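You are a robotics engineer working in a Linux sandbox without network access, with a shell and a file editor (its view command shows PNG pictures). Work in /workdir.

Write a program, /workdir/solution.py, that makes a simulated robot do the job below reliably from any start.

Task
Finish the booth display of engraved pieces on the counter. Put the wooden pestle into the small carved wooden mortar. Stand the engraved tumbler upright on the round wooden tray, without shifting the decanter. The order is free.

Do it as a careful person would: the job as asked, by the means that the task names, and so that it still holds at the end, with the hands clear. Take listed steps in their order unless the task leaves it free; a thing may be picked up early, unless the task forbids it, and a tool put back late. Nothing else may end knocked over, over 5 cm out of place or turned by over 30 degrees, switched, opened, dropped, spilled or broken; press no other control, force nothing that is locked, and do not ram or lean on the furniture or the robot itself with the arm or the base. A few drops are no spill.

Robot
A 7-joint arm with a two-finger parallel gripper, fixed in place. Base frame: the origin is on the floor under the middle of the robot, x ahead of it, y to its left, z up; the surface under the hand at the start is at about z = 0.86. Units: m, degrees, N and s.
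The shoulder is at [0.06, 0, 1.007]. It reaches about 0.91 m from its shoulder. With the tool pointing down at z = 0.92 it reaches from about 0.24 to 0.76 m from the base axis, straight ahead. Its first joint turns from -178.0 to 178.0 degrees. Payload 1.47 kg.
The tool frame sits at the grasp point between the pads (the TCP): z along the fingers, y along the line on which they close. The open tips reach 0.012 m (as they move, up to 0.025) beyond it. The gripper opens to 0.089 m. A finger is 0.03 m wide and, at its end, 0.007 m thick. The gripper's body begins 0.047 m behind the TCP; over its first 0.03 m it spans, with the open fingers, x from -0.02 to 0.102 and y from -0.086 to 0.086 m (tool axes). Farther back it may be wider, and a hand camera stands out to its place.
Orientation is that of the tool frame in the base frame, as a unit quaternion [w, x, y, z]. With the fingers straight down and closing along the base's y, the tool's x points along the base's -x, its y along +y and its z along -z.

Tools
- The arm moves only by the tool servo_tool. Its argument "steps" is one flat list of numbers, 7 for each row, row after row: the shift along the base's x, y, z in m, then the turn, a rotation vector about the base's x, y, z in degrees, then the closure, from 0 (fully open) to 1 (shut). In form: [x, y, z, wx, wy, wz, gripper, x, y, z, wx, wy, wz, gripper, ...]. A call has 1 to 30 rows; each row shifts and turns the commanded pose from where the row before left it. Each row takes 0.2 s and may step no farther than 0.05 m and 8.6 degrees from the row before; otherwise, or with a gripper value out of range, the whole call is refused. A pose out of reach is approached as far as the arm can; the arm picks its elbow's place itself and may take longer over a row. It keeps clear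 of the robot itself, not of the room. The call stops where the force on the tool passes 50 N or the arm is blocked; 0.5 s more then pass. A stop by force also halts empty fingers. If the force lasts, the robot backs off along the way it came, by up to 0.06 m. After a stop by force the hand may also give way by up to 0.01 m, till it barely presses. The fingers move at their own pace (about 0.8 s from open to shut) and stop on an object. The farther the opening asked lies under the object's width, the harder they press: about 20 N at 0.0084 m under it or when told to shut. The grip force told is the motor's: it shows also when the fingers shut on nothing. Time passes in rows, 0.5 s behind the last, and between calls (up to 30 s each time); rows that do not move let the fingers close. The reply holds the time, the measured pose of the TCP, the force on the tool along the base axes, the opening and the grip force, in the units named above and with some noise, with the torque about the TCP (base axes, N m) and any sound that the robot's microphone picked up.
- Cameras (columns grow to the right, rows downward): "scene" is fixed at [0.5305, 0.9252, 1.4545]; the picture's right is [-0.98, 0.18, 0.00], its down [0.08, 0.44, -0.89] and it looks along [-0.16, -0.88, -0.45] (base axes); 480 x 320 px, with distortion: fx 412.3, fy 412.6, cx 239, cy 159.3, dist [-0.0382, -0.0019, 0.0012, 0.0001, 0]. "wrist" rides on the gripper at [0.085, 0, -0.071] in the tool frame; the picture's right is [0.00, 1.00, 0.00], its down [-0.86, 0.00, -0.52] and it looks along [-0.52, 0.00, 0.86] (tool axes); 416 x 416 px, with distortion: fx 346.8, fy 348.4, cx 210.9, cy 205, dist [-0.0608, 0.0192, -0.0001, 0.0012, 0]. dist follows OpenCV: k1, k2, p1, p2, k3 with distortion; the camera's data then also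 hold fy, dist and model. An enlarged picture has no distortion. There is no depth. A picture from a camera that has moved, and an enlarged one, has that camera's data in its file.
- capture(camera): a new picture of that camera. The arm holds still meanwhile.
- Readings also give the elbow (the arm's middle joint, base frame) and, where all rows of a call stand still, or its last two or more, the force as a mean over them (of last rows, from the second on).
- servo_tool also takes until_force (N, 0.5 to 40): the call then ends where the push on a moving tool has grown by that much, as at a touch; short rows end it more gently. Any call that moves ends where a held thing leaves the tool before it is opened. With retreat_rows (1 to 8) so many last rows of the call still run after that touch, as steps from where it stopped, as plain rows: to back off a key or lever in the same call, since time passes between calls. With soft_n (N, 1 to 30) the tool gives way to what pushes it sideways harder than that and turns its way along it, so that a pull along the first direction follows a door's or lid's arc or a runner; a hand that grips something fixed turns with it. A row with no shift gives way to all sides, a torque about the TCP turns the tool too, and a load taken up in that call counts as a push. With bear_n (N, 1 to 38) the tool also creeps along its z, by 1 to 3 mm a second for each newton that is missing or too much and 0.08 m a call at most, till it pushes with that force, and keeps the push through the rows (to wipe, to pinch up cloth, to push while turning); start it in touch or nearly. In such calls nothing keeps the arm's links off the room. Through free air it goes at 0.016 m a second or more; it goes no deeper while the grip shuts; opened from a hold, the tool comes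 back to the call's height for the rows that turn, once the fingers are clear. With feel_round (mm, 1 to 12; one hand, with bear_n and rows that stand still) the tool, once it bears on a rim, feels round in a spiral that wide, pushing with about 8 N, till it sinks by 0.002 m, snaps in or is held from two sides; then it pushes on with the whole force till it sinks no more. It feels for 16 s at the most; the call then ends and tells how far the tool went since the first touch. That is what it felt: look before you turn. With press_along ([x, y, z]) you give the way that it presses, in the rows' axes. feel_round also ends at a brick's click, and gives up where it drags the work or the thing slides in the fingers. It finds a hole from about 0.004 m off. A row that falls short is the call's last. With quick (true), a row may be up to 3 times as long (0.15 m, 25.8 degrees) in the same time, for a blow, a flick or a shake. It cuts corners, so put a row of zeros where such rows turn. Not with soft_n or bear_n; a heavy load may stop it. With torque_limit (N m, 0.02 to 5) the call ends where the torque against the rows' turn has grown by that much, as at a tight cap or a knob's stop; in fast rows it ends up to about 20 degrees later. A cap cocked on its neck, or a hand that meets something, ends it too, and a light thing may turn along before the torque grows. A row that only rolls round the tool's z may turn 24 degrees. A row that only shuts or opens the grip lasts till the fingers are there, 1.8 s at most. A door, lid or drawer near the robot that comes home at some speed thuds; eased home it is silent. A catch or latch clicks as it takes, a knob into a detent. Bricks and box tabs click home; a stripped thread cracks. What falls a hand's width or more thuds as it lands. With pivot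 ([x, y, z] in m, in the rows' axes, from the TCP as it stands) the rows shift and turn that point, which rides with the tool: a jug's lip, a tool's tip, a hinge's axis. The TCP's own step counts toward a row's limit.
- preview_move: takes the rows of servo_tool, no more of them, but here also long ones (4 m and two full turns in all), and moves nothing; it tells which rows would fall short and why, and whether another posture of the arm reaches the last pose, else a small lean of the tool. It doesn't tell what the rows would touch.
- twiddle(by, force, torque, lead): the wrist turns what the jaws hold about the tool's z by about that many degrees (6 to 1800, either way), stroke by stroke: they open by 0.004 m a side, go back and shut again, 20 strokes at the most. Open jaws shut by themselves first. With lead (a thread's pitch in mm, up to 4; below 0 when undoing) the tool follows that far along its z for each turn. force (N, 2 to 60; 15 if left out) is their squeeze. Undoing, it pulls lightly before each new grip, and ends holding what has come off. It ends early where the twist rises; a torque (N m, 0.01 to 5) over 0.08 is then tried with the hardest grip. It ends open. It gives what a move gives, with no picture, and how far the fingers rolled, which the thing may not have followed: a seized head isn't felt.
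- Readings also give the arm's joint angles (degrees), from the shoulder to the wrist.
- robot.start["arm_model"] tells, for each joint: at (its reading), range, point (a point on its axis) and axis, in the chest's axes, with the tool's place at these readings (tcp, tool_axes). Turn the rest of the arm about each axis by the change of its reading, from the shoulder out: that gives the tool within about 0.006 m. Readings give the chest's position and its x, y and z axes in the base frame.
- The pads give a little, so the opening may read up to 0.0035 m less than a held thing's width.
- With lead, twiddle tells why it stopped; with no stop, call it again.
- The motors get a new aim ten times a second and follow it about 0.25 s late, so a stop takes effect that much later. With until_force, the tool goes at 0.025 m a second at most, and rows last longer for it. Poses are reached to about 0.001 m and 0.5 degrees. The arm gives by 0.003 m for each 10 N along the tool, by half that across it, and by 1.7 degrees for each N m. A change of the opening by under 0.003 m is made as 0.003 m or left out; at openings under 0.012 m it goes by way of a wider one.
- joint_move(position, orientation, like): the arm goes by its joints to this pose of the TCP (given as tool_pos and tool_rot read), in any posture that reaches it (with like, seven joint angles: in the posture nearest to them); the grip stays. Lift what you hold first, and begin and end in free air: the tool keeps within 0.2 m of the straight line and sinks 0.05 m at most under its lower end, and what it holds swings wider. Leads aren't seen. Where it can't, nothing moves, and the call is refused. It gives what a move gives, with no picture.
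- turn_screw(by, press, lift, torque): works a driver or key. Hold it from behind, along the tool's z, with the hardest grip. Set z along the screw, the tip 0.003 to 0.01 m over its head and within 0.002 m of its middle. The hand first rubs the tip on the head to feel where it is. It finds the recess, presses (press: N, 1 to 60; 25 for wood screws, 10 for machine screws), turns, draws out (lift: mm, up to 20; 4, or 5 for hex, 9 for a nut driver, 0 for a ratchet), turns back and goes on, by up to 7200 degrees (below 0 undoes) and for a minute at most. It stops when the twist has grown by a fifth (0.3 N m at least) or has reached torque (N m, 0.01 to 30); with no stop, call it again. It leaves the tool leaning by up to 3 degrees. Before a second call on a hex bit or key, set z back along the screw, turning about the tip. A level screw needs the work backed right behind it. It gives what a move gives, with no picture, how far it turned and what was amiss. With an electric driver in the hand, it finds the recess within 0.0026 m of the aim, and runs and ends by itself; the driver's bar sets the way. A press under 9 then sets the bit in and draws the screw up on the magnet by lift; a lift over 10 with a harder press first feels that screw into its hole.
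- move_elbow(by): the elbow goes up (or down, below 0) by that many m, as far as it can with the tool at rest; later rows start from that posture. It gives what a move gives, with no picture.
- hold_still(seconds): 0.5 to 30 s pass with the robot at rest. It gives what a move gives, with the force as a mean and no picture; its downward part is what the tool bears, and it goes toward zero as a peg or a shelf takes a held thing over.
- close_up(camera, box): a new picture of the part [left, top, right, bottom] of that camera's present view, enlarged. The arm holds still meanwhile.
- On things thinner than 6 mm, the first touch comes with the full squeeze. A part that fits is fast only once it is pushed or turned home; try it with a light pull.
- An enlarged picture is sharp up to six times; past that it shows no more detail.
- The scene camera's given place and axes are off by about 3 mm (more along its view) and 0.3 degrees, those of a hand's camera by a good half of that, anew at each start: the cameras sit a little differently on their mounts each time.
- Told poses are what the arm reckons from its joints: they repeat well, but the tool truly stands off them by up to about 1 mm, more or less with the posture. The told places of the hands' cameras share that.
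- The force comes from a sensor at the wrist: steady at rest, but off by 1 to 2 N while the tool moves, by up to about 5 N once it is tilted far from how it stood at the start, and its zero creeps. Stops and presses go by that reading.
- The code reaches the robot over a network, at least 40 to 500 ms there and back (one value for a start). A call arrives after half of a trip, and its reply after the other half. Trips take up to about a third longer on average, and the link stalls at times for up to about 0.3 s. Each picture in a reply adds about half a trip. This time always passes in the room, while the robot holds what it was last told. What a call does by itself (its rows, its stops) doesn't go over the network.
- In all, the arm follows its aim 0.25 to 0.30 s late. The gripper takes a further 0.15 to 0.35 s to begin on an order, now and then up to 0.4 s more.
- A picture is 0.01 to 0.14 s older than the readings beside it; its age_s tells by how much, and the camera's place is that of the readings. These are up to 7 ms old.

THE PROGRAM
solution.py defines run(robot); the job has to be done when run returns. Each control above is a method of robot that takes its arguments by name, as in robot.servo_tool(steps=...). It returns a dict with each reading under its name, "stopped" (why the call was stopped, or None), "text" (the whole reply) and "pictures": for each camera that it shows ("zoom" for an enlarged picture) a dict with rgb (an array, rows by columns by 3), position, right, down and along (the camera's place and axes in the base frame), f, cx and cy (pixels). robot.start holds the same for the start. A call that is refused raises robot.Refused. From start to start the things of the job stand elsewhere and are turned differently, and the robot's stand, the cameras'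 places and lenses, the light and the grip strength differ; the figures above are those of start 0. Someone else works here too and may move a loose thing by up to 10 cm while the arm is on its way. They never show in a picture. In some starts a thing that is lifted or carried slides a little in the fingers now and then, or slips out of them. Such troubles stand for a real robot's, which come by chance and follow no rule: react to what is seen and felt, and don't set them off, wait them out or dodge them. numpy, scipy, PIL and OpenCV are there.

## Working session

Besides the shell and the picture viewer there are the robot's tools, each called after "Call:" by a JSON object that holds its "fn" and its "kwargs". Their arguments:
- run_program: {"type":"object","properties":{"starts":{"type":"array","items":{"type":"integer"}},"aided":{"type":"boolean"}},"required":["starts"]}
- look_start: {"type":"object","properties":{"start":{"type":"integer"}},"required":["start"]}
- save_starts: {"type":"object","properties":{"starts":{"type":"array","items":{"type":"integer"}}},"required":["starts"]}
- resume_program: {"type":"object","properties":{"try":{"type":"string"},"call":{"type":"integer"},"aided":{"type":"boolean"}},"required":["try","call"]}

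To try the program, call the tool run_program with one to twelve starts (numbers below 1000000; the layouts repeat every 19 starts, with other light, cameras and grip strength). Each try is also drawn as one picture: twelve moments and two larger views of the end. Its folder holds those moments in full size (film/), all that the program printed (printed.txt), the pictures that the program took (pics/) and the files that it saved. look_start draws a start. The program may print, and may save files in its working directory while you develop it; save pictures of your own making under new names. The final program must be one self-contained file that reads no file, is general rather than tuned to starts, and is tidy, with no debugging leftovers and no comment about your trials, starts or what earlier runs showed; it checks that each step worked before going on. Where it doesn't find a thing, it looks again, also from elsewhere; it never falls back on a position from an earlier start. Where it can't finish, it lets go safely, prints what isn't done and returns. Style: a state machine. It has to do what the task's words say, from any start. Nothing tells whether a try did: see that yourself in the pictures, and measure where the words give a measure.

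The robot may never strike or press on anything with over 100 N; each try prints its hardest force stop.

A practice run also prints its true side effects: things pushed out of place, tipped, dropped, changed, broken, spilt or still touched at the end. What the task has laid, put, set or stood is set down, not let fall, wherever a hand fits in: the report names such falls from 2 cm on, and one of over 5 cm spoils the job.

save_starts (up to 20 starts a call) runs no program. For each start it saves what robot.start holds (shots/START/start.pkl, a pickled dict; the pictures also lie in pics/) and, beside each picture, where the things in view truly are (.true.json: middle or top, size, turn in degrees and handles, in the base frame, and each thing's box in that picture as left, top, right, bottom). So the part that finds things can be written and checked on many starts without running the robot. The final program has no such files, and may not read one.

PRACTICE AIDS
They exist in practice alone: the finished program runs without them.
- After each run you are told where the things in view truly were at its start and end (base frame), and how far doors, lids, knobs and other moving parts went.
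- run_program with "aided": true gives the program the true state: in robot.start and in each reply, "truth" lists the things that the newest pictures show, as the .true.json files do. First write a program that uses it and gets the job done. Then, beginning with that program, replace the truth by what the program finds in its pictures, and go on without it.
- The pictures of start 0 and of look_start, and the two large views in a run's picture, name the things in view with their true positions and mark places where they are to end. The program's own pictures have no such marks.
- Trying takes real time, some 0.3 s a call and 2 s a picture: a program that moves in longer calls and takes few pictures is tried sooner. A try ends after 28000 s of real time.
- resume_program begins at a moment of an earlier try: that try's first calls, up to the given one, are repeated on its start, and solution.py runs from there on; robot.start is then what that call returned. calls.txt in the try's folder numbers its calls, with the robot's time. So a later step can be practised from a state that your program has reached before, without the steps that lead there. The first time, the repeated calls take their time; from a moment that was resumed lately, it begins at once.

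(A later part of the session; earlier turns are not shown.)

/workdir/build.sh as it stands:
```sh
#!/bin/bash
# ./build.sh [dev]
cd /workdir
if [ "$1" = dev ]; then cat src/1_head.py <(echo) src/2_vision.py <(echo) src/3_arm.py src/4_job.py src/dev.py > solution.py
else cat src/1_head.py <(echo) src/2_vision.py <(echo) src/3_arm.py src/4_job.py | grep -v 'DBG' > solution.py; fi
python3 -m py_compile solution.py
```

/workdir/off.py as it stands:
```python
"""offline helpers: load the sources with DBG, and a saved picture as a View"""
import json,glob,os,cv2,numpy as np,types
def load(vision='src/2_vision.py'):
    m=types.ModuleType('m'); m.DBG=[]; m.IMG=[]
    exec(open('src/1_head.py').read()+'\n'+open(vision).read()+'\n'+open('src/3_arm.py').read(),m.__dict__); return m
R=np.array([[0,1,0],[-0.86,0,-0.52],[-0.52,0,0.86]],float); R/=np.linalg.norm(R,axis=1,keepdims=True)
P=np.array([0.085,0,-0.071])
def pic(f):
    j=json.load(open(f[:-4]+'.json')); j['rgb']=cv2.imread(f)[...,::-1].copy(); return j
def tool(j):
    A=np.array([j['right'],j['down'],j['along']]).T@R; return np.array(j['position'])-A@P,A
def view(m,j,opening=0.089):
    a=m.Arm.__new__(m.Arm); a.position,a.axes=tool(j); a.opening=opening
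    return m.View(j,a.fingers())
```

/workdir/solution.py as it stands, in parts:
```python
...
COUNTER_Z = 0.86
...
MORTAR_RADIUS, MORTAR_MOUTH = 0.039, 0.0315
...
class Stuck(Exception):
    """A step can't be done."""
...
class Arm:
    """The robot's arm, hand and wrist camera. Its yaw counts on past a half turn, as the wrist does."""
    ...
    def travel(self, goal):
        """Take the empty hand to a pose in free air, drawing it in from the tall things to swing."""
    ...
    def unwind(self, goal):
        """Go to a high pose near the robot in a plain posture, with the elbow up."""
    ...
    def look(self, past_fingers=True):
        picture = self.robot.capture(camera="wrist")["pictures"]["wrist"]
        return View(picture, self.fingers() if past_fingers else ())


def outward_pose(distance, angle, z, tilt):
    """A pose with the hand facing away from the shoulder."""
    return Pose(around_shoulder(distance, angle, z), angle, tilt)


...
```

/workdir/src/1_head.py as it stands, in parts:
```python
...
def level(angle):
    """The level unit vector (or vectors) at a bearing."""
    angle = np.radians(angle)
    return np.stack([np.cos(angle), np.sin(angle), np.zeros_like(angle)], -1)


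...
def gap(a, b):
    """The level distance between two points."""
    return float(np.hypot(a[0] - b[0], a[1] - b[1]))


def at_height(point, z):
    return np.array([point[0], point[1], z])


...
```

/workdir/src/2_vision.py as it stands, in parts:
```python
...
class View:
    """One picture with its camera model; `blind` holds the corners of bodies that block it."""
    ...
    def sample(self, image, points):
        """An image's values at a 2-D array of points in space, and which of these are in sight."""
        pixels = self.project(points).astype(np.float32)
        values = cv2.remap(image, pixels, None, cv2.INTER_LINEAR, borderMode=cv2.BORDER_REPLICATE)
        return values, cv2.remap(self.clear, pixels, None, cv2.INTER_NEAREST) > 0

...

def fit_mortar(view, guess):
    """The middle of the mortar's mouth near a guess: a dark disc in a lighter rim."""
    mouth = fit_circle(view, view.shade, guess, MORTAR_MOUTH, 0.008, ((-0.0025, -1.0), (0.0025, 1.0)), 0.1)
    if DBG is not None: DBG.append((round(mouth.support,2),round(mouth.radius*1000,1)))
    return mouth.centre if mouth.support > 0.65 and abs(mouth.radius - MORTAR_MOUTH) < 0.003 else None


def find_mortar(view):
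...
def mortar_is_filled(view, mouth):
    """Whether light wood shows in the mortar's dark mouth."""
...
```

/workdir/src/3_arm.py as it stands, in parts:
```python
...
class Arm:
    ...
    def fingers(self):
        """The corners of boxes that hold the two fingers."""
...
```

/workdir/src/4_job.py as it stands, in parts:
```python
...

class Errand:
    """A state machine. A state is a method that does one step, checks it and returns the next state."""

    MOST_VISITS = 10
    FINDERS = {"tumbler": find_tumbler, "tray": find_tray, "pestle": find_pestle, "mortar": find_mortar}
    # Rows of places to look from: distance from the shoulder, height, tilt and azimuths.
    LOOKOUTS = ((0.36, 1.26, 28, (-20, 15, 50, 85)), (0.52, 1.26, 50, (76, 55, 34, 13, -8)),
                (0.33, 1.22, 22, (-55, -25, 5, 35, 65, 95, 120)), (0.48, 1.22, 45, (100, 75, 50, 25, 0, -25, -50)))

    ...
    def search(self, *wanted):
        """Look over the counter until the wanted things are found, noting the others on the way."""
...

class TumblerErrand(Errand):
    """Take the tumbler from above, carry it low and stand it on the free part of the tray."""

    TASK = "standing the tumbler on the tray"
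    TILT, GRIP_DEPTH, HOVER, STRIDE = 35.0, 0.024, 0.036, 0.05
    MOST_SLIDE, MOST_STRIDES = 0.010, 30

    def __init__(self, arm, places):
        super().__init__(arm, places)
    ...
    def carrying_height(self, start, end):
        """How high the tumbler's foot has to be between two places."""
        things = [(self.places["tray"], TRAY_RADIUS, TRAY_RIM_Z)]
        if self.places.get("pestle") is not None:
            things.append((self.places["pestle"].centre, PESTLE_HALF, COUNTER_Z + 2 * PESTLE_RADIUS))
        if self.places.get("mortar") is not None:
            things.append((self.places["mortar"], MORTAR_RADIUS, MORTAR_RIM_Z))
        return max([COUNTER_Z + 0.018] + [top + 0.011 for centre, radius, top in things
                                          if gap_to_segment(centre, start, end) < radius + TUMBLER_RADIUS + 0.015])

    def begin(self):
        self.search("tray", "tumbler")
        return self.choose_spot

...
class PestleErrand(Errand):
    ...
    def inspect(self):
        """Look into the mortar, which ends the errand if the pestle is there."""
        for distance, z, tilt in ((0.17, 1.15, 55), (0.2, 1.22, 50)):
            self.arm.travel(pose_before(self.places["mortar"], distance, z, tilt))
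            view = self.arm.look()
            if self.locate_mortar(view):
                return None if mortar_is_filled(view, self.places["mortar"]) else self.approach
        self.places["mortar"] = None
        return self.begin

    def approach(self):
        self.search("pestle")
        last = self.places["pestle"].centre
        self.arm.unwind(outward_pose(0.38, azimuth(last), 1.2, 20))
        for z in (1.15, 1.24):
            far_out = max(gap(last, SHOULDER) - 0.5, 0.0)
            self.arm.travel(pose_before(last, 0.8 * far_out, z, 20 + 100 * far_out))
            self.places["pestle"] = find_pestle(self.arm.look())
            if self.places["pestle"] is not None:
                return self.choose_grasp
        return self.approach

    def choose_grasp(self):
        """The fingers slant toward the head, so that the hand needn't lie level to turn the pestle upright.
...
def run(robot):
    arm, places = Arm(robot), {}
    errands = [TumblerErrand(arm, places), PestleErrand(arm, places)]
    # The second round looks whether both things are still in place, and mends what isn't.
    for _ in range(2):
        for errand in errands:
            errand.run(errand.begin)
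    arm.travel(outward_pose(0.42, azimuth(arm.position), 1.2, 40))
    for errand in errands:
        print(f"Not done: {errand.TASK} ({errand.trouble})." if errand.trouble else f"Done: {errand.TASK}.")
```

Call:
{"fn": "save_starts", "kwargs": {"starts": [300,301,302,303,304,305,306,307,308,309,310,311,312,313,314,315,316,317,318,319]}}

```text
shots/300: start.pkl, pics/000_scene.true.json, pics/000_wrist.true.json
shots/301: start.pkl, pics/000_scene.true.json, pics/000_wrist.true.json
shots/302: start.pkl, pics/000_scene.true.json, pics/000_wrist.true.json
shots/303: start.pkl, pics/000_scene.true.json, pics/000_wrist.true.json
shots/304: start.pkl, pics/000_scene.true.json, pics/000_wrist.true.json
shots/305: start.pkl, pics/000_scene.true.json, pics/000_wrist.true.json
shots/306: start.pkl, pics/000_scene.true.json, pics/000_wrist.true.json
shots/307: start.pkl, pics/000_scene.true.json, pics/000_wrist.true.json
shots/308: start.pkl, pics/000_scene.true.json, pics/000_wrist.true.json
shots/309: start.pkl, pics/000_scene.true.json, pics/000_wrist.true.json
shots/310: start.pkl, pics/000_scene.true.json, pics/000_wrist.true.json
shots/311: start.pkl, pics/000_scene.true.json, pics/000_wrist.true.json
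shots/312: start.pkl, pics/000_scene.true.json, pics/000_wrist.true.json
shots/313: start.pkl, pics/000_scene.true.json, pics/000_wrist.true.json
shots/314: start.pkl, pics/000_scene.true.json, pics/000_wrist.true.json
shots/315: start.pkl, pics/000_scene.true.json, pics/000_wrist.true.json
shots/316: start.pkl, pics/000_scene.true.json, pics/000_wrist.true.json
shots/317: start.pkl, pics/000_scene.true.json, pics/000_wrist.true.json
shots/318: start.pkl, pics/000_scene.true.json, pics/000_wrist.true.json
shots/319: start.pkl, pics/000_scene.true.json, pics/000_wrist.true.json
```

Call:
{"fn": "save_starts", "kwargs": {"starts": [320,321,322,323,324,325,326,327,328,329,330,331,332,333,334,335,336,337,338,339]}}

```text
shots/320: start.pkl, pics/000_scene.true.json, pics/000_wrist.true.json
shots/321: start.pkl, pics/000_scene.true.json, pics/000_wrist.true.json
shots/322: start.pkl, pics/000_scene.true.json, pics/000_wrist.true.json
shots/323: start.pkl, pics/000_scene.true.json, pics/000_wrist.true.json
shots/324: start.pkl, pics/000_scene.true.json, pics/000_wrist.true.json
shots/325: start.pkl, pics/000_scene.true.json, pics/000_wrist.true.json
shots/326: start.pkl, pics/000_scene.true.json, pics/000_wrist.true.json
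shots/327: start.pkl, pics/000_scene.true.json, pics/000_wrist.true.json
shots/328: start.pkl, pics/000_scene.true.json, pics/000_wrist.true.json
shots/329: start.pkl, pics/000_scene.true.json, pics/000_wrist.true.json
shots/330: start.pkl, pics/000_scene.true.json, pics/000_wrist.true.json
shots/331: start.pkl, pics/000_scene.true.json, pics/000_wrist.true.json
shots/332: start.pkl, pics/000_scene.true.json, pics/000_wrist.true.json
shots/333: start.pkl, pics/000_scene.true.json, pics/000_wrist.true.json
shots/334: start.pkl, pics/000_scene.true.json, pics/000_wrist.true.json
shots/335: start.pkl, pics/000_scene.true.json, pics/000_wrist.true.json
shots/336: start.pkl, pics/000_scene.true.json, pics/000_wrist.true.json
shots/337: start.pkl, pics/000_scene.true.json, pics/000_wrist.true.json
shots/338: start.pkl, pics/000_scene.true.json, pics/000_wrist.true.json
shots/339: start.pkl, pics/000_scene.true.json, pics/000_wrist.true.json
```

```bash
cd /workdir; cat > light.py <<'EOF'
import glob,cv2,numpy as np,re,pickle
out={}
for f in glob.glob('shots/*/pics/000_wrist.png')+sorted(glob.glob('runs/*/pics/000_wrist.png')):
    s=int(re.search(r'(?:shots/|start)(\d+)/',f).group(1)); ran=f.startswith('runs')
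    im=cv2.imread(f)[...,::-1].astype(np.float32); r,g,b=np.moveaxis(cv2.GaussianBlur(im,(0,0),1),-1,0)
    c=(g-b>0.25*r)&(g>0.55*r)&(r>0.6*np.percentile(r,95))
    if c.mean()<0.05: print('little counter',f); continue
    c=cv2.erode(c.astype(np.uint8),np.ones((9,9)))>0
    col=np.median(im[c],0); noise=np.median(np.abs(im[...,1]-cv2.GaussianBlur(im[...,1],(0,0),1.5))[c])*1.48
    gr=np.hypot(*np.gradient(im[...,1])); gs=np.hypot(*np.gradient(cv2.GaussianBlur(im[...,1],(0,0),2)))
    sharp=np.quantile(gr,.995)/np.quantile(gs,.995)
    out[s]=(*col,col[1]/col[0],col[2]/col[1],noise,sharp,(im[...,0][c]>253).mean(),ran or (s in out and out[s][-1]))
pickle.dump(out,open('light.pkl','wb'))
S=np.array(list(out)); A=np.array(list(out.values()),float); print(len(S),'starts,',int(A[:,-1].sum()),'run')
for k,n in enumerate('R G B G/R B/G noise sharp clip'.split()):
    o=np.argsort(A[:,k]); f=lambda i:'%d%s:%.2f'%(S[i],'*' if A[i,-1] else '',A[i,k])
    print(n,'median %.2f'%np.median(A[:,k]),'| low',*map(f,o[:6]),'| high',*map(f,o[::-1][:6]))
print(np.round(out[580021],2))
EOF
python3 light.py
```

```text
226 starts, 83 run
R median 208.00 | low 8*:149.00 10*:150.00 131*:161.00 20*:163.00 107*:168.00 286:169.00 | high 580021*:255.00 292:255.00 247:254.00 299:254.00 262:254.00 255:254.00
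G median 167.50 | low 8*:120.00 10*:120.00 131*:128.00 20*:131.00 286:132.00 285:134.00 | high 292:223.00 247:215.00 268:214.00 262:212.00 222:211.00 252:209.00
B median 63.00 | low 286:43.00 8*:44.00 20*:44.00 303:46.00 10*:46.00 26*:46.00 | high 222:91.00 210:87.00 305:86.00 262:86.00 264:85.00 252:84.00
G/R median 0.80 | low 27*:0.72 255:0.73 101*:0.74 301:0.74 219:0.75 228:0.75 | high 273:0.90 3*:0.88 292:0.87 222:0.87 264:0.87 109*:0.86
B/G median 0.38 | low 303:0.31 126*:0.32 302:0.32 205:0.33 286:0.33 282:0.33 | high 222:0.43 243:0.43 258:0.43 300:0.43 210:0.42 225:0.42
noise median 1.19 | low 308:0.65 4021*:0.66 309:0.66 277:0.66 201:0.67 230:0.69 | high 954321*:2.29 227:2.25 335:2.24 288:2.24 313:2.24 118*:2.24
sharp median 2.38 | low 311:1.67 34*:1.76 130*:1.76 5*:1.77 241:1.77 20*:1.77 | high 4*:3.25 333444*:3.24 234:3.18 107*:3.18 36*:3.17 222:3.16
clip median 0.00 | low 3*:0.00 256:0.00 251:0.00 308:0.00 274:0.00 245:0.00 | high 292:0.80 580021*:0.79 268:0.63 312:0.62 247:0.56 299:0.56
[255.   201.    69.     0.79   0.34   0.96   2.34   0.79   1.  ]
```

```bash
cd /workdir && cat > ev8.py <<'EOF'
import sys,re
from off import *
from multiprocessing import Pool
m=load(); cv2.setNumThreads(1)
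TR={}
for s in range(200,340):
    for f in glob.glob(f'shots/{s}/pics/*.true.json'):
        j=json.load(open(f)); 
        for t in (j if isinstance(j,list) else j.get('things',j.get('truth',[]))):
            if t['name'] in('wooden mortar','wooden tray','wooden pestle') and 'centre' in t: TR.setdefault((s%19,t['name']),np.array(t['centre']))
def share(v,p,radii):
    ring=m.at_height(p,m.COUNTER_Z)+m.level(np.arange(0,360,5.0))[:,None]*np.array(radii)[:,None]
    y,seen=v.sample(v.yellow,ring); return round(float(((y>0.6)&seen).mean()),2)
def sight(v,p):
    return round(float(v.sample(v.shade,p+m.level(np.arange(0,360,5.0))[:,None]*0.035)[1].mean()),2)
def one(f):
    s=int(re.search(r'start(\d+)',f).group(1)); j=pic(f); p,A=tool(j)
    if p[2]<1.07: return []
    tilt=np.degrees(np.arccos(-A[2,2])); face=abs(tilt-42)<1.5 and abs(p[2]-1.085)<0.01
    v=view(m,j,0.021 if face else 0.089); true=m.at_height(TR[s%19,'wooden mortar'],m.MORTAR_RIM_Z); o=[]
    kind='face' if face else 'look' if p[2]>1.25 else 'insp' if abs(p[2]-1.15)<0.004 and abs(tilt-55)<2 else 'other'
    m.DBG.clear(); r=m.find_mortar(v)
    if r is not None: o.append((f,kind,'find',m.gap(r,true)<0.01,m.DBG[0],m.DBG[1][0],share(v,r,(0.055,0.07)),sight(v,r)))
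    elif m.DBG[0]>0.25: o.append((f,kind,'near',None,m.DBG[0],0,0,0))
    if kind in('face','insp'):
        m.DBG.clear(); r=m.fit_mortar(v,true)
        o.append((f,kind,'fit',r is not None,0,m.DBG[0][0],share(v,true,(0.055,0.07)),sight(v,true)))
    return o
if __name__=='__main__':
    print(len(TR))
    fs=sum([sorted(glob.glob(f'runs/{b}_*/pics/*wrist.png')) for b in sys.argv[1:]],[])
    O=sum(Pool(2).map(one,fs,20),[]); import pickle; pickle.dump(O,open('ev8.pkl','wb'))
    for kind in('look','insp','face','other'):
        for how in('find','fit'):
            T=np.array([o[4:] for o in O if o[1:4]==(kind,how,True)],float)
            if len(T): print(kind,how,len(T),'score/support/share/sight min',T.min(0),'p5',np.quantile(T,.05,0).round(2),'median',np.median(T,0))
    for o in O:
        if o[3] is not None and not o[3]: print(o)
EOF
head -c 400 shots/200/pics/000_scene.true.json; echo; time python3 ev8.py 016 017 018 019
```

```text
{"time_s": 0.0, "things": [{"name": "wooden pestle", "centre": [0.289, 0.27, 0.872], "size": [0.024, 0.024, 0.122], "yaw": -90.0, "tilt": 90, "foot_top_z": [0.86, 0.884], "box": [214, 224, 241, 248]}, {"name": "wooden mortar", "centre": [0.71, 0.328, 0.912], "size": [0.078, 0.076, 0.104], "yaw": -90.0, "tilt": 0, "foot_top_z": [0.86, 0.964], "box": [139, 163, 162, 197]}, {"name": "engraved tumbler
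39
look find 83 score/support/share/sight min [0.48 1.   0.49 0.68] p5 [0.56 1.   0.6  0.83] median [0.66 1.   0.71 1.  ]
insp find 141 score/support/share/sight min [0.53 1.   0.62 1.  ] p5 [0.58 1.   0.62 1.  ] median [0.71 1.   0.71 1.  ]
insp fit 141 score/support/share/sight min [0.   1.   0.62 1.  ] p5 [0.   1.   0.64 1.  ] median [0.   1.   0.71 1.  ]
face find 100 score/support/share/sight min [0.64 1.   0.55 1.  ] p5 [0.66 1.   0.56 1.  ] median [0.71 1.   0.63 1.  ]
face fit 100 score/support/share/sight min [0.   1.   0.55 1.  ] p5 [0.   1.   0.58 1.  ] median [0.   1.   0.63 1.  ]
other find 5 score/support/share/sight min [0.44 1.   0.65 1.  ] p5 [0.45 1.   0.66 1.  ] median [0.5  1.   0.73 1.  ]
('runs/019_start580021/pics/002_wrist.png', 'look', 'find', False, 0.42, np.float64(0.82), 0.0, 1.0)
('runs/019_start580021/pics/062_wrist.png', 'insp', 'fit', False, 0, 0.0, 0.0, 0.0)
('runs/019_start580021/pics/073_wrist.png', 'insp', 'fit', False, 0, 0.0, 0.0, 0.0)
('runs/019_start580021/pics/077_wrist.png', 'look', 'find', False, 0.47, np.float64(0.8), 0.0, 1.0)
('runs/019_start580021/pics/080_wrist.png', 'insp', 'fit', False, 0, 0.0, 0.0, 0.0)/workdir/ev8.py:19: RuntimeWarning: invalid value encountered in arccos
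  tilt=np.degrees(np.arccos(-A[2,2])); face=abs(tilt-42)<1.5 and abs(p[2]-1.085)<0.01
/workdir/ev8.py:19: RuntimeWarning: invalid value encountered in arccos
  tilt=np.degrees(np.arccos(-A[2,2])); face=abs(tilt-42)<1.5 and abs(p[2]-1.085)<0.01

real	1m33.116s
user	2m33.959s
sys	0m6.932s
```

```bash
cd /workdir && cp -r src src_v1 && python3 - <<'EOF'
def sub(f,a,b,n=1):
    s=open(f).read(); assert s.count(a)==n,(a,s.count(a)); open(f,'w').write(s.replace(a,b))
V,J='src/2_vision.py','src/4_job.py'
sub(V,'''def fit_mortar(view, guess):
    """The middle of the mortar's mouth near a guess: a dark disc in a lighter rim."""
''','''def stands_on_counter(view, point, radius):
    """Whether the counter shows round a good part of the foot of a thing at this place."""
    rings = level(np.arange(0, 360, 5.0))[:, None] * (radius + np.array([[0.015], [0.03]]))
    yellow, seen = view.sample(view.yellow, at_height(point, COUNTER_Z) + rings)
    return ((yellow > 0.6) & seen).mean() > 0.2


def fit_mortar(view, guess):
    """The middle of the mortar's mouth near a guess: a dark disc in a lighter rim."""
''')
sub(V,'''    return mouth.centre if mouth.support > 0.65 and abs(mouth.radius - MORTAR_MOUTH) < 0.003 else None
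''','''    if mouth.support < 0.85 or abs(mouth.radius - MORTAR_MOUTH) > 0.003:
        return None
    return mouth.centre if stands_on_counter(view, mouth.centre, MORTAR_RADIUS) else None
''')
s=open(J).read()
a=s.index('class Errand:'); b=s.index('class TumblerErrand')
s=s[:a]+'''class Places(dict):
    """Where each thing was last seen (None while unknown), and the search for them."""

    FINDERS = {"tumbler": find_tumbler, "tray": find_tray, "pestle": find_pestle, "mortar": find_mortar}
    # Rows of poses to look from: distance from the shoulder, height, tilt and azimuths.
    LOOKOUTS = ((0.36, 1.26, 28, (-20, 15, 50, 85)), (0.52, 1.26, 50, (76, 55, 34, 13, -8)),
                (0.33, 1.22, 22, (-55, -25, 5, 35, 65, 95, 120)), (0.48, 1.22, 45, (100, 75, 50, 25, 0, -25, -50)))

    def __init__(self, arm):
        super().__init__(dict.fromkeys(self.FINDERS))
        self.arm, self.seen_from = arm, {}
        self.lookouts = [outward_pose(distance, angle, z, tilt)
                         for distance, z, tilt, angles in self.LOOKOUTS for angle in angles]

    def search(self, *wanted):
        """Look over the counter until the wanted things are found, noting the others on the way."""
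        for number, lookout in enumerate(self.lookouts):
            if all(self[name] is not None for name in wanted):
                return
            if number == 0:
                self.arm.unwind(lookout)
            else:
                self.arm.travel(lookout)
            view = self.arm.look()
            for name, find in self.FINDERS.items():
                if self[name] is None:
                    self[name], self.seen_from[name] = find(view), lookout
        for name in wanted:
            if self[name] is None:
                raise Stuck(f"the {name} wasn't found")

    def forget(self, name):
        """A close look didn't show the thing, so the lookout that told its place comes last from now on."""
        self[name], misleading = None, self.seen_from.pop(name, None)
        self.lookouts.sort(key=lambda lookout: lookout is misleading)


class Errand:
    """A state machine. A state is a method that does one step, checks it and returns the next state."""

    MOST_VISITS = 10

    def __init__(self, arm, places):
        self.arm, self.places = arm, places
        self.trouble = None

    def run(self, state):
        """Go through the states from this one on; `trouble` then tells what kept it from its end."""
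        visits, self.trouble = Counter(), None
        try:
            while state is not None:
                visits[state.__name__] += 1
                if visits[state.__name__] > self.MOST_VISITS:
                    raise Stuck(f"the step '{state.__name__}' keeps failing")
                state = state()
        except (Stuck, self.arm.robot.Refused) as trouble:
            self.trouble = str(trouble)
            self.let_go()

    def let_go(self):
        raise NotImplementedError


'''+s[b:]
open(J,'w').write(s)
sub(J,'self.search(','self.places.search(',3)
for n in('tray','tumbler','mortar'): sub(J,f'self.places["{n}"] = None',f'self.places.forget("{n}")')
sub(J,'self.places.get("pestle")','self.places["pestle"]'); sub(J,'self.places.get("mortar")','self.places["mortar"]')
sub(J,'''                return self.choose_grasp
        return self.approach
''','''                return self.choose_grasp
        self.places.forget("pestle")
        return self.approach
''')
sub(J,'''which ends the errand if the pestle is there."""''','''which ends the errand if the pestle has been taken and shows there."""''')
sub(J,'''                return None if mortar_is_filled(view, self.places["mortar"]) else self.approach
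''','''                is_filled = mortar_is_filled(view, self.places["mortar"])
                return None if is_filled and self.held is not None else self.approach
''')
sub(J,'''    arm, places = Arm(robot), {}
''','''    arm = Arm(robot)
    places = Places(arm)
''')
EOF
cat > src/hook_look.py <<'EOF'

def _run(robot):
    arm = Arm(robot); places = Places(arm)
    for n, lookout in enumerate(places.lookouts):
        ok = arm.unwind(lookout) if n == 0 else arm.travel(lookout)
        arm.look()
        if not ok: print('short', n, arm.position, lookout)
EOF
./build.sh dev && cat src/hook_look.py >> solution.py; python3 - <<'EOF'
import pickle,numpy as np
L=pickle.load(open('/workdir/light.pkl','rb'))
for s in (292,247,299,262,255,268,312,222,273,311,286,301,219,228,303,264,210,241): print(s,s%19,np.round(L[s][:-1],2).tolist())
EOF
```

```text
292 7 [255.0, 223.0, 79.0, 0.87, 0.35, 0.78, 1.9, 0.8]
247 0 [254.0, 215.0, 83.0, 0.85, 0.39, 1.89, 2.88, 0.56]
299 14 [254.0, 208.0, 83.0, 0.82, 0.4, 1.19, 2.5, 0.56]
262 15 [254.0, 212.0, 86.0, 0.83, 0.41, 1.0, 2.24, 0.5]
255 8 [254.0, 186.0, 70.0, 0.73, 0.38, 0.83, 2.16, 0.54]
268 2 [254.0, 214.0, 78.0, 0.84, 0.36, 1.5, 1.99, 0.63]
312 8 [254.0, 208.0, 84.0, 0.82, 0.4, 0.93, 2.93, 0.62]
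222 13 [242.0, 211.0, 91.0, 0.87, 0.43, 0.79, 3.16, 0.07]
273 7 [185.0, 167.0, 66.0, 0.9, 0.4, 1.09, 2.03, 0.0]
311 7 [217.0, 186.0, 71.0, 0.86, 0.38, 1.47, 1.67, 0.0]
286 1 [169.0, 132.0, 43.0, 0.78, 0.33, 0.92, 2.8, 0.0]
301 16 [234.0, 174.0, 62.0, 0.74, 0.36, 1.38, 2.21, 0.04]
219 10 [216.0, 161.0, 57.0, 0.75, 0.35, 1.28, 2.57, 0.0]
228 0 [201.0, 150.0, 55.0, 0.75, 0.37, 1.39, 1.98, 0.0]
303 18 [201.0, 150.0, 46.0, 0.75, 0.31, 0.72, 2.55, 0.0]
264 17 [239.0, 207.0, 85.0, 0.87, 0.41, 1.13, 2.46, 0.0]
210 1 [249.0, 205.0, 87.0, 0.82, 0.42, 2.09, 2.0, 0.29]
241 13 [214.0, 177.0, 63.0, 0.83, 0.36, 2.08, 1.77, 0.0]
```

Call:
{"fn": "run_program", "kwargs": {"starts": [247,268,292,255,222,301], "aided": true}}

```text
start 247: the program ran to its end; ended at 63 s after 46 calls; force stops 0; side effects: none; picture: runs/027_start247/film.png
truly, at the start (base frame, m): wooden pestle middle [0.289, 0.27, 0.872], turned -90.0 degrees; wooden mortar middle [0.673, 0.22, 0.912], turned -41.0 degrees; engraved tumbler middle [0.317, 0.1, 0.909], turned 73.0 degrees; wooden tray top [0.745, -0.097, 0.872], turned -90.0 degrees; slate coaster middle [0.518, 0.01, 0.862], turned -92.0 degrees; star stencil middle [0.535, 0.18, 0.86], turned -87.0 degrees; heart stencil middle [0.53, 0.315, 0.86], turned -94.0 degrees
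truly, at the end (base frame, m): wooden pestle middle [0.289, 0.27, 0.872], turned -90.0 degrees; wooden mortar middle [0.673, 0.22, 0.912], turned -41.0 degrees; engraved tumbler middle [0.317, 0.1, 0.909], turned 73.0 degrees; wooden tray top [0.745, -0.097, 0.872], turned -90.0 degrees; red turn button middle [0.563, -0.385, 0.894], turned to -0.0 degrees (shut 0.0, open 90.0); glass tile middle [0.525, -0.275, 0.862], turned -92.0 degrees; stencil jig middle [0.56, -0.455, 0.875], turned -90.0 degrees; black turn button middle [0.563, -0.525, 0.894], turned to 0.0 degrees (shut 0.0, open 90.0)
truly, parts that move: first string upper planter turns from 0 (shut) to 12 (open) degrees: -0 at the start, -0 to -0 on the way, -0 at the end; second string upper planter turns from 0 (shut) to 12 (open) degrees: 0 at the start, 0 to 0 on the way, 0 at the end; red turn button turns from 0 (shut) to 90 (open) degrees: -0 at the start, -0 to -0 on the way, -0 at the end; black turn button turns from 0 (shut) to 90 (open) degrees: 0 at the start, 0 to 0 on the way, 0 at the end
short 15 [-0.0506  0.3101  1.2206] Pose(position=array([-0.105 ,  0.2858,  1.22  ]), yaw=120, tilt=22)

start 268: the program ran to its end; ended at 59 s after 46 calls; force stops 0; side effects: none; picture: runs/027_start268/film.png
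truly, at the start (base frame, m): wooden pestle middle [0.289, 0.22, 0.872], turned -90.0 degrees; wooden mortar middle [0.681, 0.14, 0.912], turned 172.0 degrees; engraved tumbler middle [0.335, -0.2, 0.909], turned 15.0 degrees; wooden tray top [0.745, -0.147, 0.872], turned -90.0 degrees
truly, at the end (base frame, m): wooden pestle middle [0.289, 0.22, 0.872], turned -90.0 degrees; wooden mortar middle [0.681, 0.14, 0.912], turned 172.0 degrees; engraved tumbler middle [0.335, -0.2, 0.909], turned 15.0 degrees; wooden tray top [0.745, -0.147, 0.872], turned -90.0 degrees; red turn button middle [0.563, -0.435, 0.894], turned to -0.0 degrees (shut 0.0, open 90.0); glass tile middle [0.525, -0.325, 0.862], turned -92.0 degrees; stencil jig middle [0.56, -0.505, 0.875], turned -90.0 degrees; wooden coaster middle [0.52, -0.18, 0.862], turned -87.0 degrees; black turn button middle [0.563, -0.575, 0.894], turned to 0.0 degrees (shut 0.0, open 90.0)
truly, parts that move: red turn button turns from 0 (shut) to 90 (open) degrees: -0 at the start, -0 to -0 on the way, -0 at the end; black turn button turns from 0 (shut) to 90 (open) degrees: 0 at the start, 0 to 0 on the way, 0 at the end
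short 15 [-0.0036  0.3237  1.2202] Pose(position=array([-0.105 ,  0.2858,  1.22  ]), yaw=120, tilt=22)

start 292: the program ran to its end; ended at 59 s after 46 calls; force stops 0; side effects: none; picture: runs/027_start292/film.png
truly, at the start (base frame, m): wooden pestle middle [0.389, 0.27, 0.872], turned -90.0 degrees; wooden mortar middle [0.81, 0.328, 0.912], turned -90.0 degrees; engraved tumbler middle [0.426, -0.107, 0.909], turned 75.0 degrees; wooden tray top [0.845, -0.097, 0.872], turned -90.0 degrees
truly, at the end (base frame, m): wooden pestle middle [0.389, 0.27, 0.872], turned -90.0 degrees; wooden mortar middle [0.81, 0.328, 0.912], turned -90.0 degrees; engraved tumbler middle [0.426, -0.107, 0.909], turned 75.0 degrees; wooden tray top [0.845, -0.097, 0.872], turned -90.0 degrees; red turn button middle [0.663, -0.385, 0.894], turned to -0.0 degrees (shut 0.0, open 90.0)
truly, parts that move: red turn button turns from 0 (shut) to 90 (open) degrees: -0 at the start, -0 to -0 on the way, -0 at the end
short 15 [-0.0163  0.3205  1.2202] Pose(position=array([-0.105 ,  0.2858,  1.22  ]), yaw=120, tilt=22)

start 255: the program ran to its end; ended at 61 s after 46 calls; force stops 0; side effects: none; picture: runs/027_start255/film.png
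truly, at the start (base frame, m): wooden pestle middle [0.049, 0.431, 0.872], turned -45.0 degrees; wooden mortar middle [0.262, 0.719, 0.912], turned 148.0 degrees; engraved tumbler middle [0.288, 0.292, 0.909], turned 12.0 degrees; wooden tray top [0.631, 0.494, 0.872], turned -45.0 degrees; wooden coaster middle [0.495, 0.311, 0.862], turned -42.0 degrees; slate coaster middle [0.394, 0.409, 0.862], turned -47.0 degrees; glass tile middle [0.601, 0.212, 0.862], turned -47.0 degrees; glass stopper middle [0.694, 0.548, 1.087], turned -65.0 degrees
truly, at the end (base frame, m): wooden pestle middle [0.049, 0.431, 0.872], turned -45.0 degrees; wooden mortar middle [0.262, 0.719, 0.912], turned 148.0 degrees; engraved tumbler middle [0.288, 0.292, 0.909], turned 12.0 degrees; wooden tray top [0.631, 0.494, 0.872], turned -45.0 degrees
truly, parts that move: red turn button turns from 0 (shut) to 90 (open) degrees: -0 at the start, -0 to -0 on the way, -0 at the end; black turn button turns from 0 (shut) to 90 (open) degrees: 0 at the start, 0 to 0 on the way, 0 at the end
short 15 [-0.0732  0.3025  1.2208] Pose(position=array([-0.105 ,  0.2858,  1.22  ]), yaw=120, tilt=22)

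start 222: the program ran to its end; ended at 56 s after 46 calls; force stops 0; side effects: none; picture: runs/027_start222/film.png
truly, at the start (base frame, m): wooden pestle middle [0.084, 0.466, 0.872], turned -45.0 degrees; wooden mortar middle [0.394, 0.714, 0.912], turned -153.0 degrees; engraved tumbler middle [0.257, 0.268, 0.909], turned 79.0 degrees; wooden tray top [0.666, 0.529, 0.872], turned -45.0 degrees
truly, at the end (base frame, m): wooden pestle middle [0.084, 0.466, 0.872], turned -45.0 degrees; wooden mortar middle [0.394, 0.714, 0.912], turned -153.0 degrees; engraved tumbler middle [0.257, 0.268, 0.909], turned 79.0 degrees; wooden tray top [0.666, 0.529, 0.872], turned -45.0 degrees
truly, parts that move: red turn button turns from 0 (shut) to 90 (open) degrees: -0 at the start, -0 to -0 on the way, -0 at the end
short 15 [-0.0735  0.3025  1.2195] Pose(position=array([-0.105 ,  0.2858,  1.22  ]), yaw=120, tilt=22)

start 301: the program ran to its end; ended at 55 s after 46 calls; force stops 0; side effects: none; picture: runs/027_start301/film.png
truly, at the start (base frame, m): wooden pestle middle [0.013, 0.466, 0.872], turned -45.0 degrees; wooden mortar middle [0.237, 0.742, 0.912], turned -47.0 degrees; engraved tumbler middle [0.25, 0.162, 0.909], turned 3.0 degrees; wooden tray top [0.595, 0.529, 0.872], turned -45.0 degrees; star stencil middle [0.251, 0.576, 0.86], turned -42.0 degrees
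truly, at the end (base frame, m): wooden pestle middle [0.013, 0.466, 0.872], turned -45.0 degrees; wooden mortar middle [0.237, 0.742, 0.912], turned -47.0 degrees; engraved tumbler middle [0.25, 0.162, 0.909], turned 3.0 degrees; wooden tray top [0.595, 0.529, 0.872], turned -45.0 degrees
truly, parts that move: red turn button turns from 0 (shut) to 90 (open) degrees: -0 at the start, -0 to -0 on the way, -0 at the end; black turn button turns from 0 (shut) to 90 (open) degrees: 0 at the start, 0 to 0 on the way, 0 at the end
short 15 [-0.073   0.302   1.2199] Pose(position=array([-0.105 ,  0.2858,  1.22  ]), yaw=120, tilt=22)
```

```bash
cd /workdir && grep -B4 -A3 "look 15" runs/027_start268/out.txt | cut -c1-260; cat > ev9.py <<'EOF'
import sys,pickle
from off import *
from multiprocessing import Pool
m=load(); cv2.setNumThreads(1)
N={'tumbler':'engraved tumbler','tray':'wooden tray','pestle':'wooden pestle','mortar':'wooden mortar'}
def one(d):
    L=pickle.load(open(d+'/log.pkl','rb')); T=L[-1]['known']; o={k:[] for k in N}
    for i,e in enumerate(L):
        a=m.Arm.__new__(m.Arm); a.position,a.axes,a.opening=e['p'],e['R'],e['w']; v=m.View(e['pic'],a.fingers())
        for k in N:
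            m.DBG.clear(); r=getattr(m,'find_'+k)(v)
            if r is None: continue
            p=r.centre if k=='pestle' else r; t=T[N[k]]; t=np.array(t.get('centre',t.get('top')))
            o[k].append(str(i) if m.gap(p,t)<0.02 else f'FALSE{i}{p.round(2).tolist()}{m.DBG}')
    return d[-3:]+' '+' | '.join(k+' '+' '.join(v) for k,v in o.items())
if __name__=='__main__':
    for r in Pool(2).map(one,sorted(glob.glob(f'runs/{sys.argv[1]}_*'))): print(r)
EOF
time python3 ev9.py 027
```

```text
    look 13 ('pestle', [0.289, 0.22, 0.872], -90.0, 90) ('mortar', [0.681, 0.14, 0.912], 172.0, 0) ('tumbler', [0.335, -0.2, 0.909], 15.0, 0)
    37.6 [0.0312, 0.3282, 1.2198] 95 22 F [0.2, -0.1, -0.4] w 0.0887 0.2 [ 19 -57  28 113  43 102 -41] 
    look 14 ('pestle', [0.289, 0.22, 0.872], -90.0, 90) ('mortar', [0.681, 0.14, 0.912], 172.0, 0) ('tumbler', [0.335, -0.2, 0.909], 15.0, 0)
    41.0 [-0.0036, 0.3237, 1.2202] 101 22 F [0.2, -0.4, -0.3] w 0.0887 0.1 [134 -43 -16 116 -18  85  17] 
    look 15 ('pestle', [0.289, 0.22, 0.872], -90.0, 90) ('mortar', [0.681, 0.14, 0.912], 172.0, 0) ('tumbler', [0.335, -0.2, 0.909], 15.0, 0)
    43.0 [-0.0231, 0.4727, 1.2196] 101 45 F [-0.2, 0.1, 0.0] w 0.0887 0.1 [134 -33 -25 122 -26  45  18] 
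    look 16 ('pestle', [0.289, 0.22, 0.872], -90.0, 90) ('mortar', [0.681, 0.14, 0.912], 172.0, 0) ('tumbler', [0.335, -0.2, 0.909], 15.0, 0)
    45.3 [0.1845, 0.4636, 1.2207] 75 45 F [0.1, 0.4, -0.3] w 0.0887 0.1 [118 -36 -31 122 -34  47  24] 
222 tumbler 2 12 13 | tray 5 6 18 19 | pestle 2 3 4 13 14 16 17 | mortar 4 5 17 18
247 tumbler 1 2 11 12 | tray 8 20 21 | pestle 2 12 13 | mortar 6 7 19
255 tumbler 2 12 13 | tray 5 6 18 19 | pestle 3 13 14 15 16 17 | mortar 4 5 17
268 tumbler 0 9 10 | tray 8 20 21 | pestle 1 2 12 13 | mortar 7 19 20
292 tumbler 0 10 11 | tray 7 8 20 21 | pestle 1 2 11 12 13 18 19 | mortar 6 7 19
301 tumbler 1 2 12 13 | tray 5 6 18 19 | pestle 3 13 14 15 16 | mortar 4 17
real	1m19.872s
user	2m17.198s
sys	0m2.773s
```

```bash
cd /workdir && sed -i 's/(-55, -25, 5, 35, 65, 95, 120)/(-55, -25, 5, 35, 65, 95)/' src/4_job.py && ./build.sh dev && grep -n "LOOKOUTS = " -A1 solution.py
```

```text
601:    LOOKOUTS = ((0.36, 1.26, 28, (-20, 15, 50, 85)), (0.52, 1.26, 50, (76, 55, 34, 13, -8)),
602-                (0.33, 1.22, 22, (-55, -25, 5, 35, 65, 95)), (0.48, 1.22, 45, (100, 75, 50, 25, 0, -25, -50)))
```

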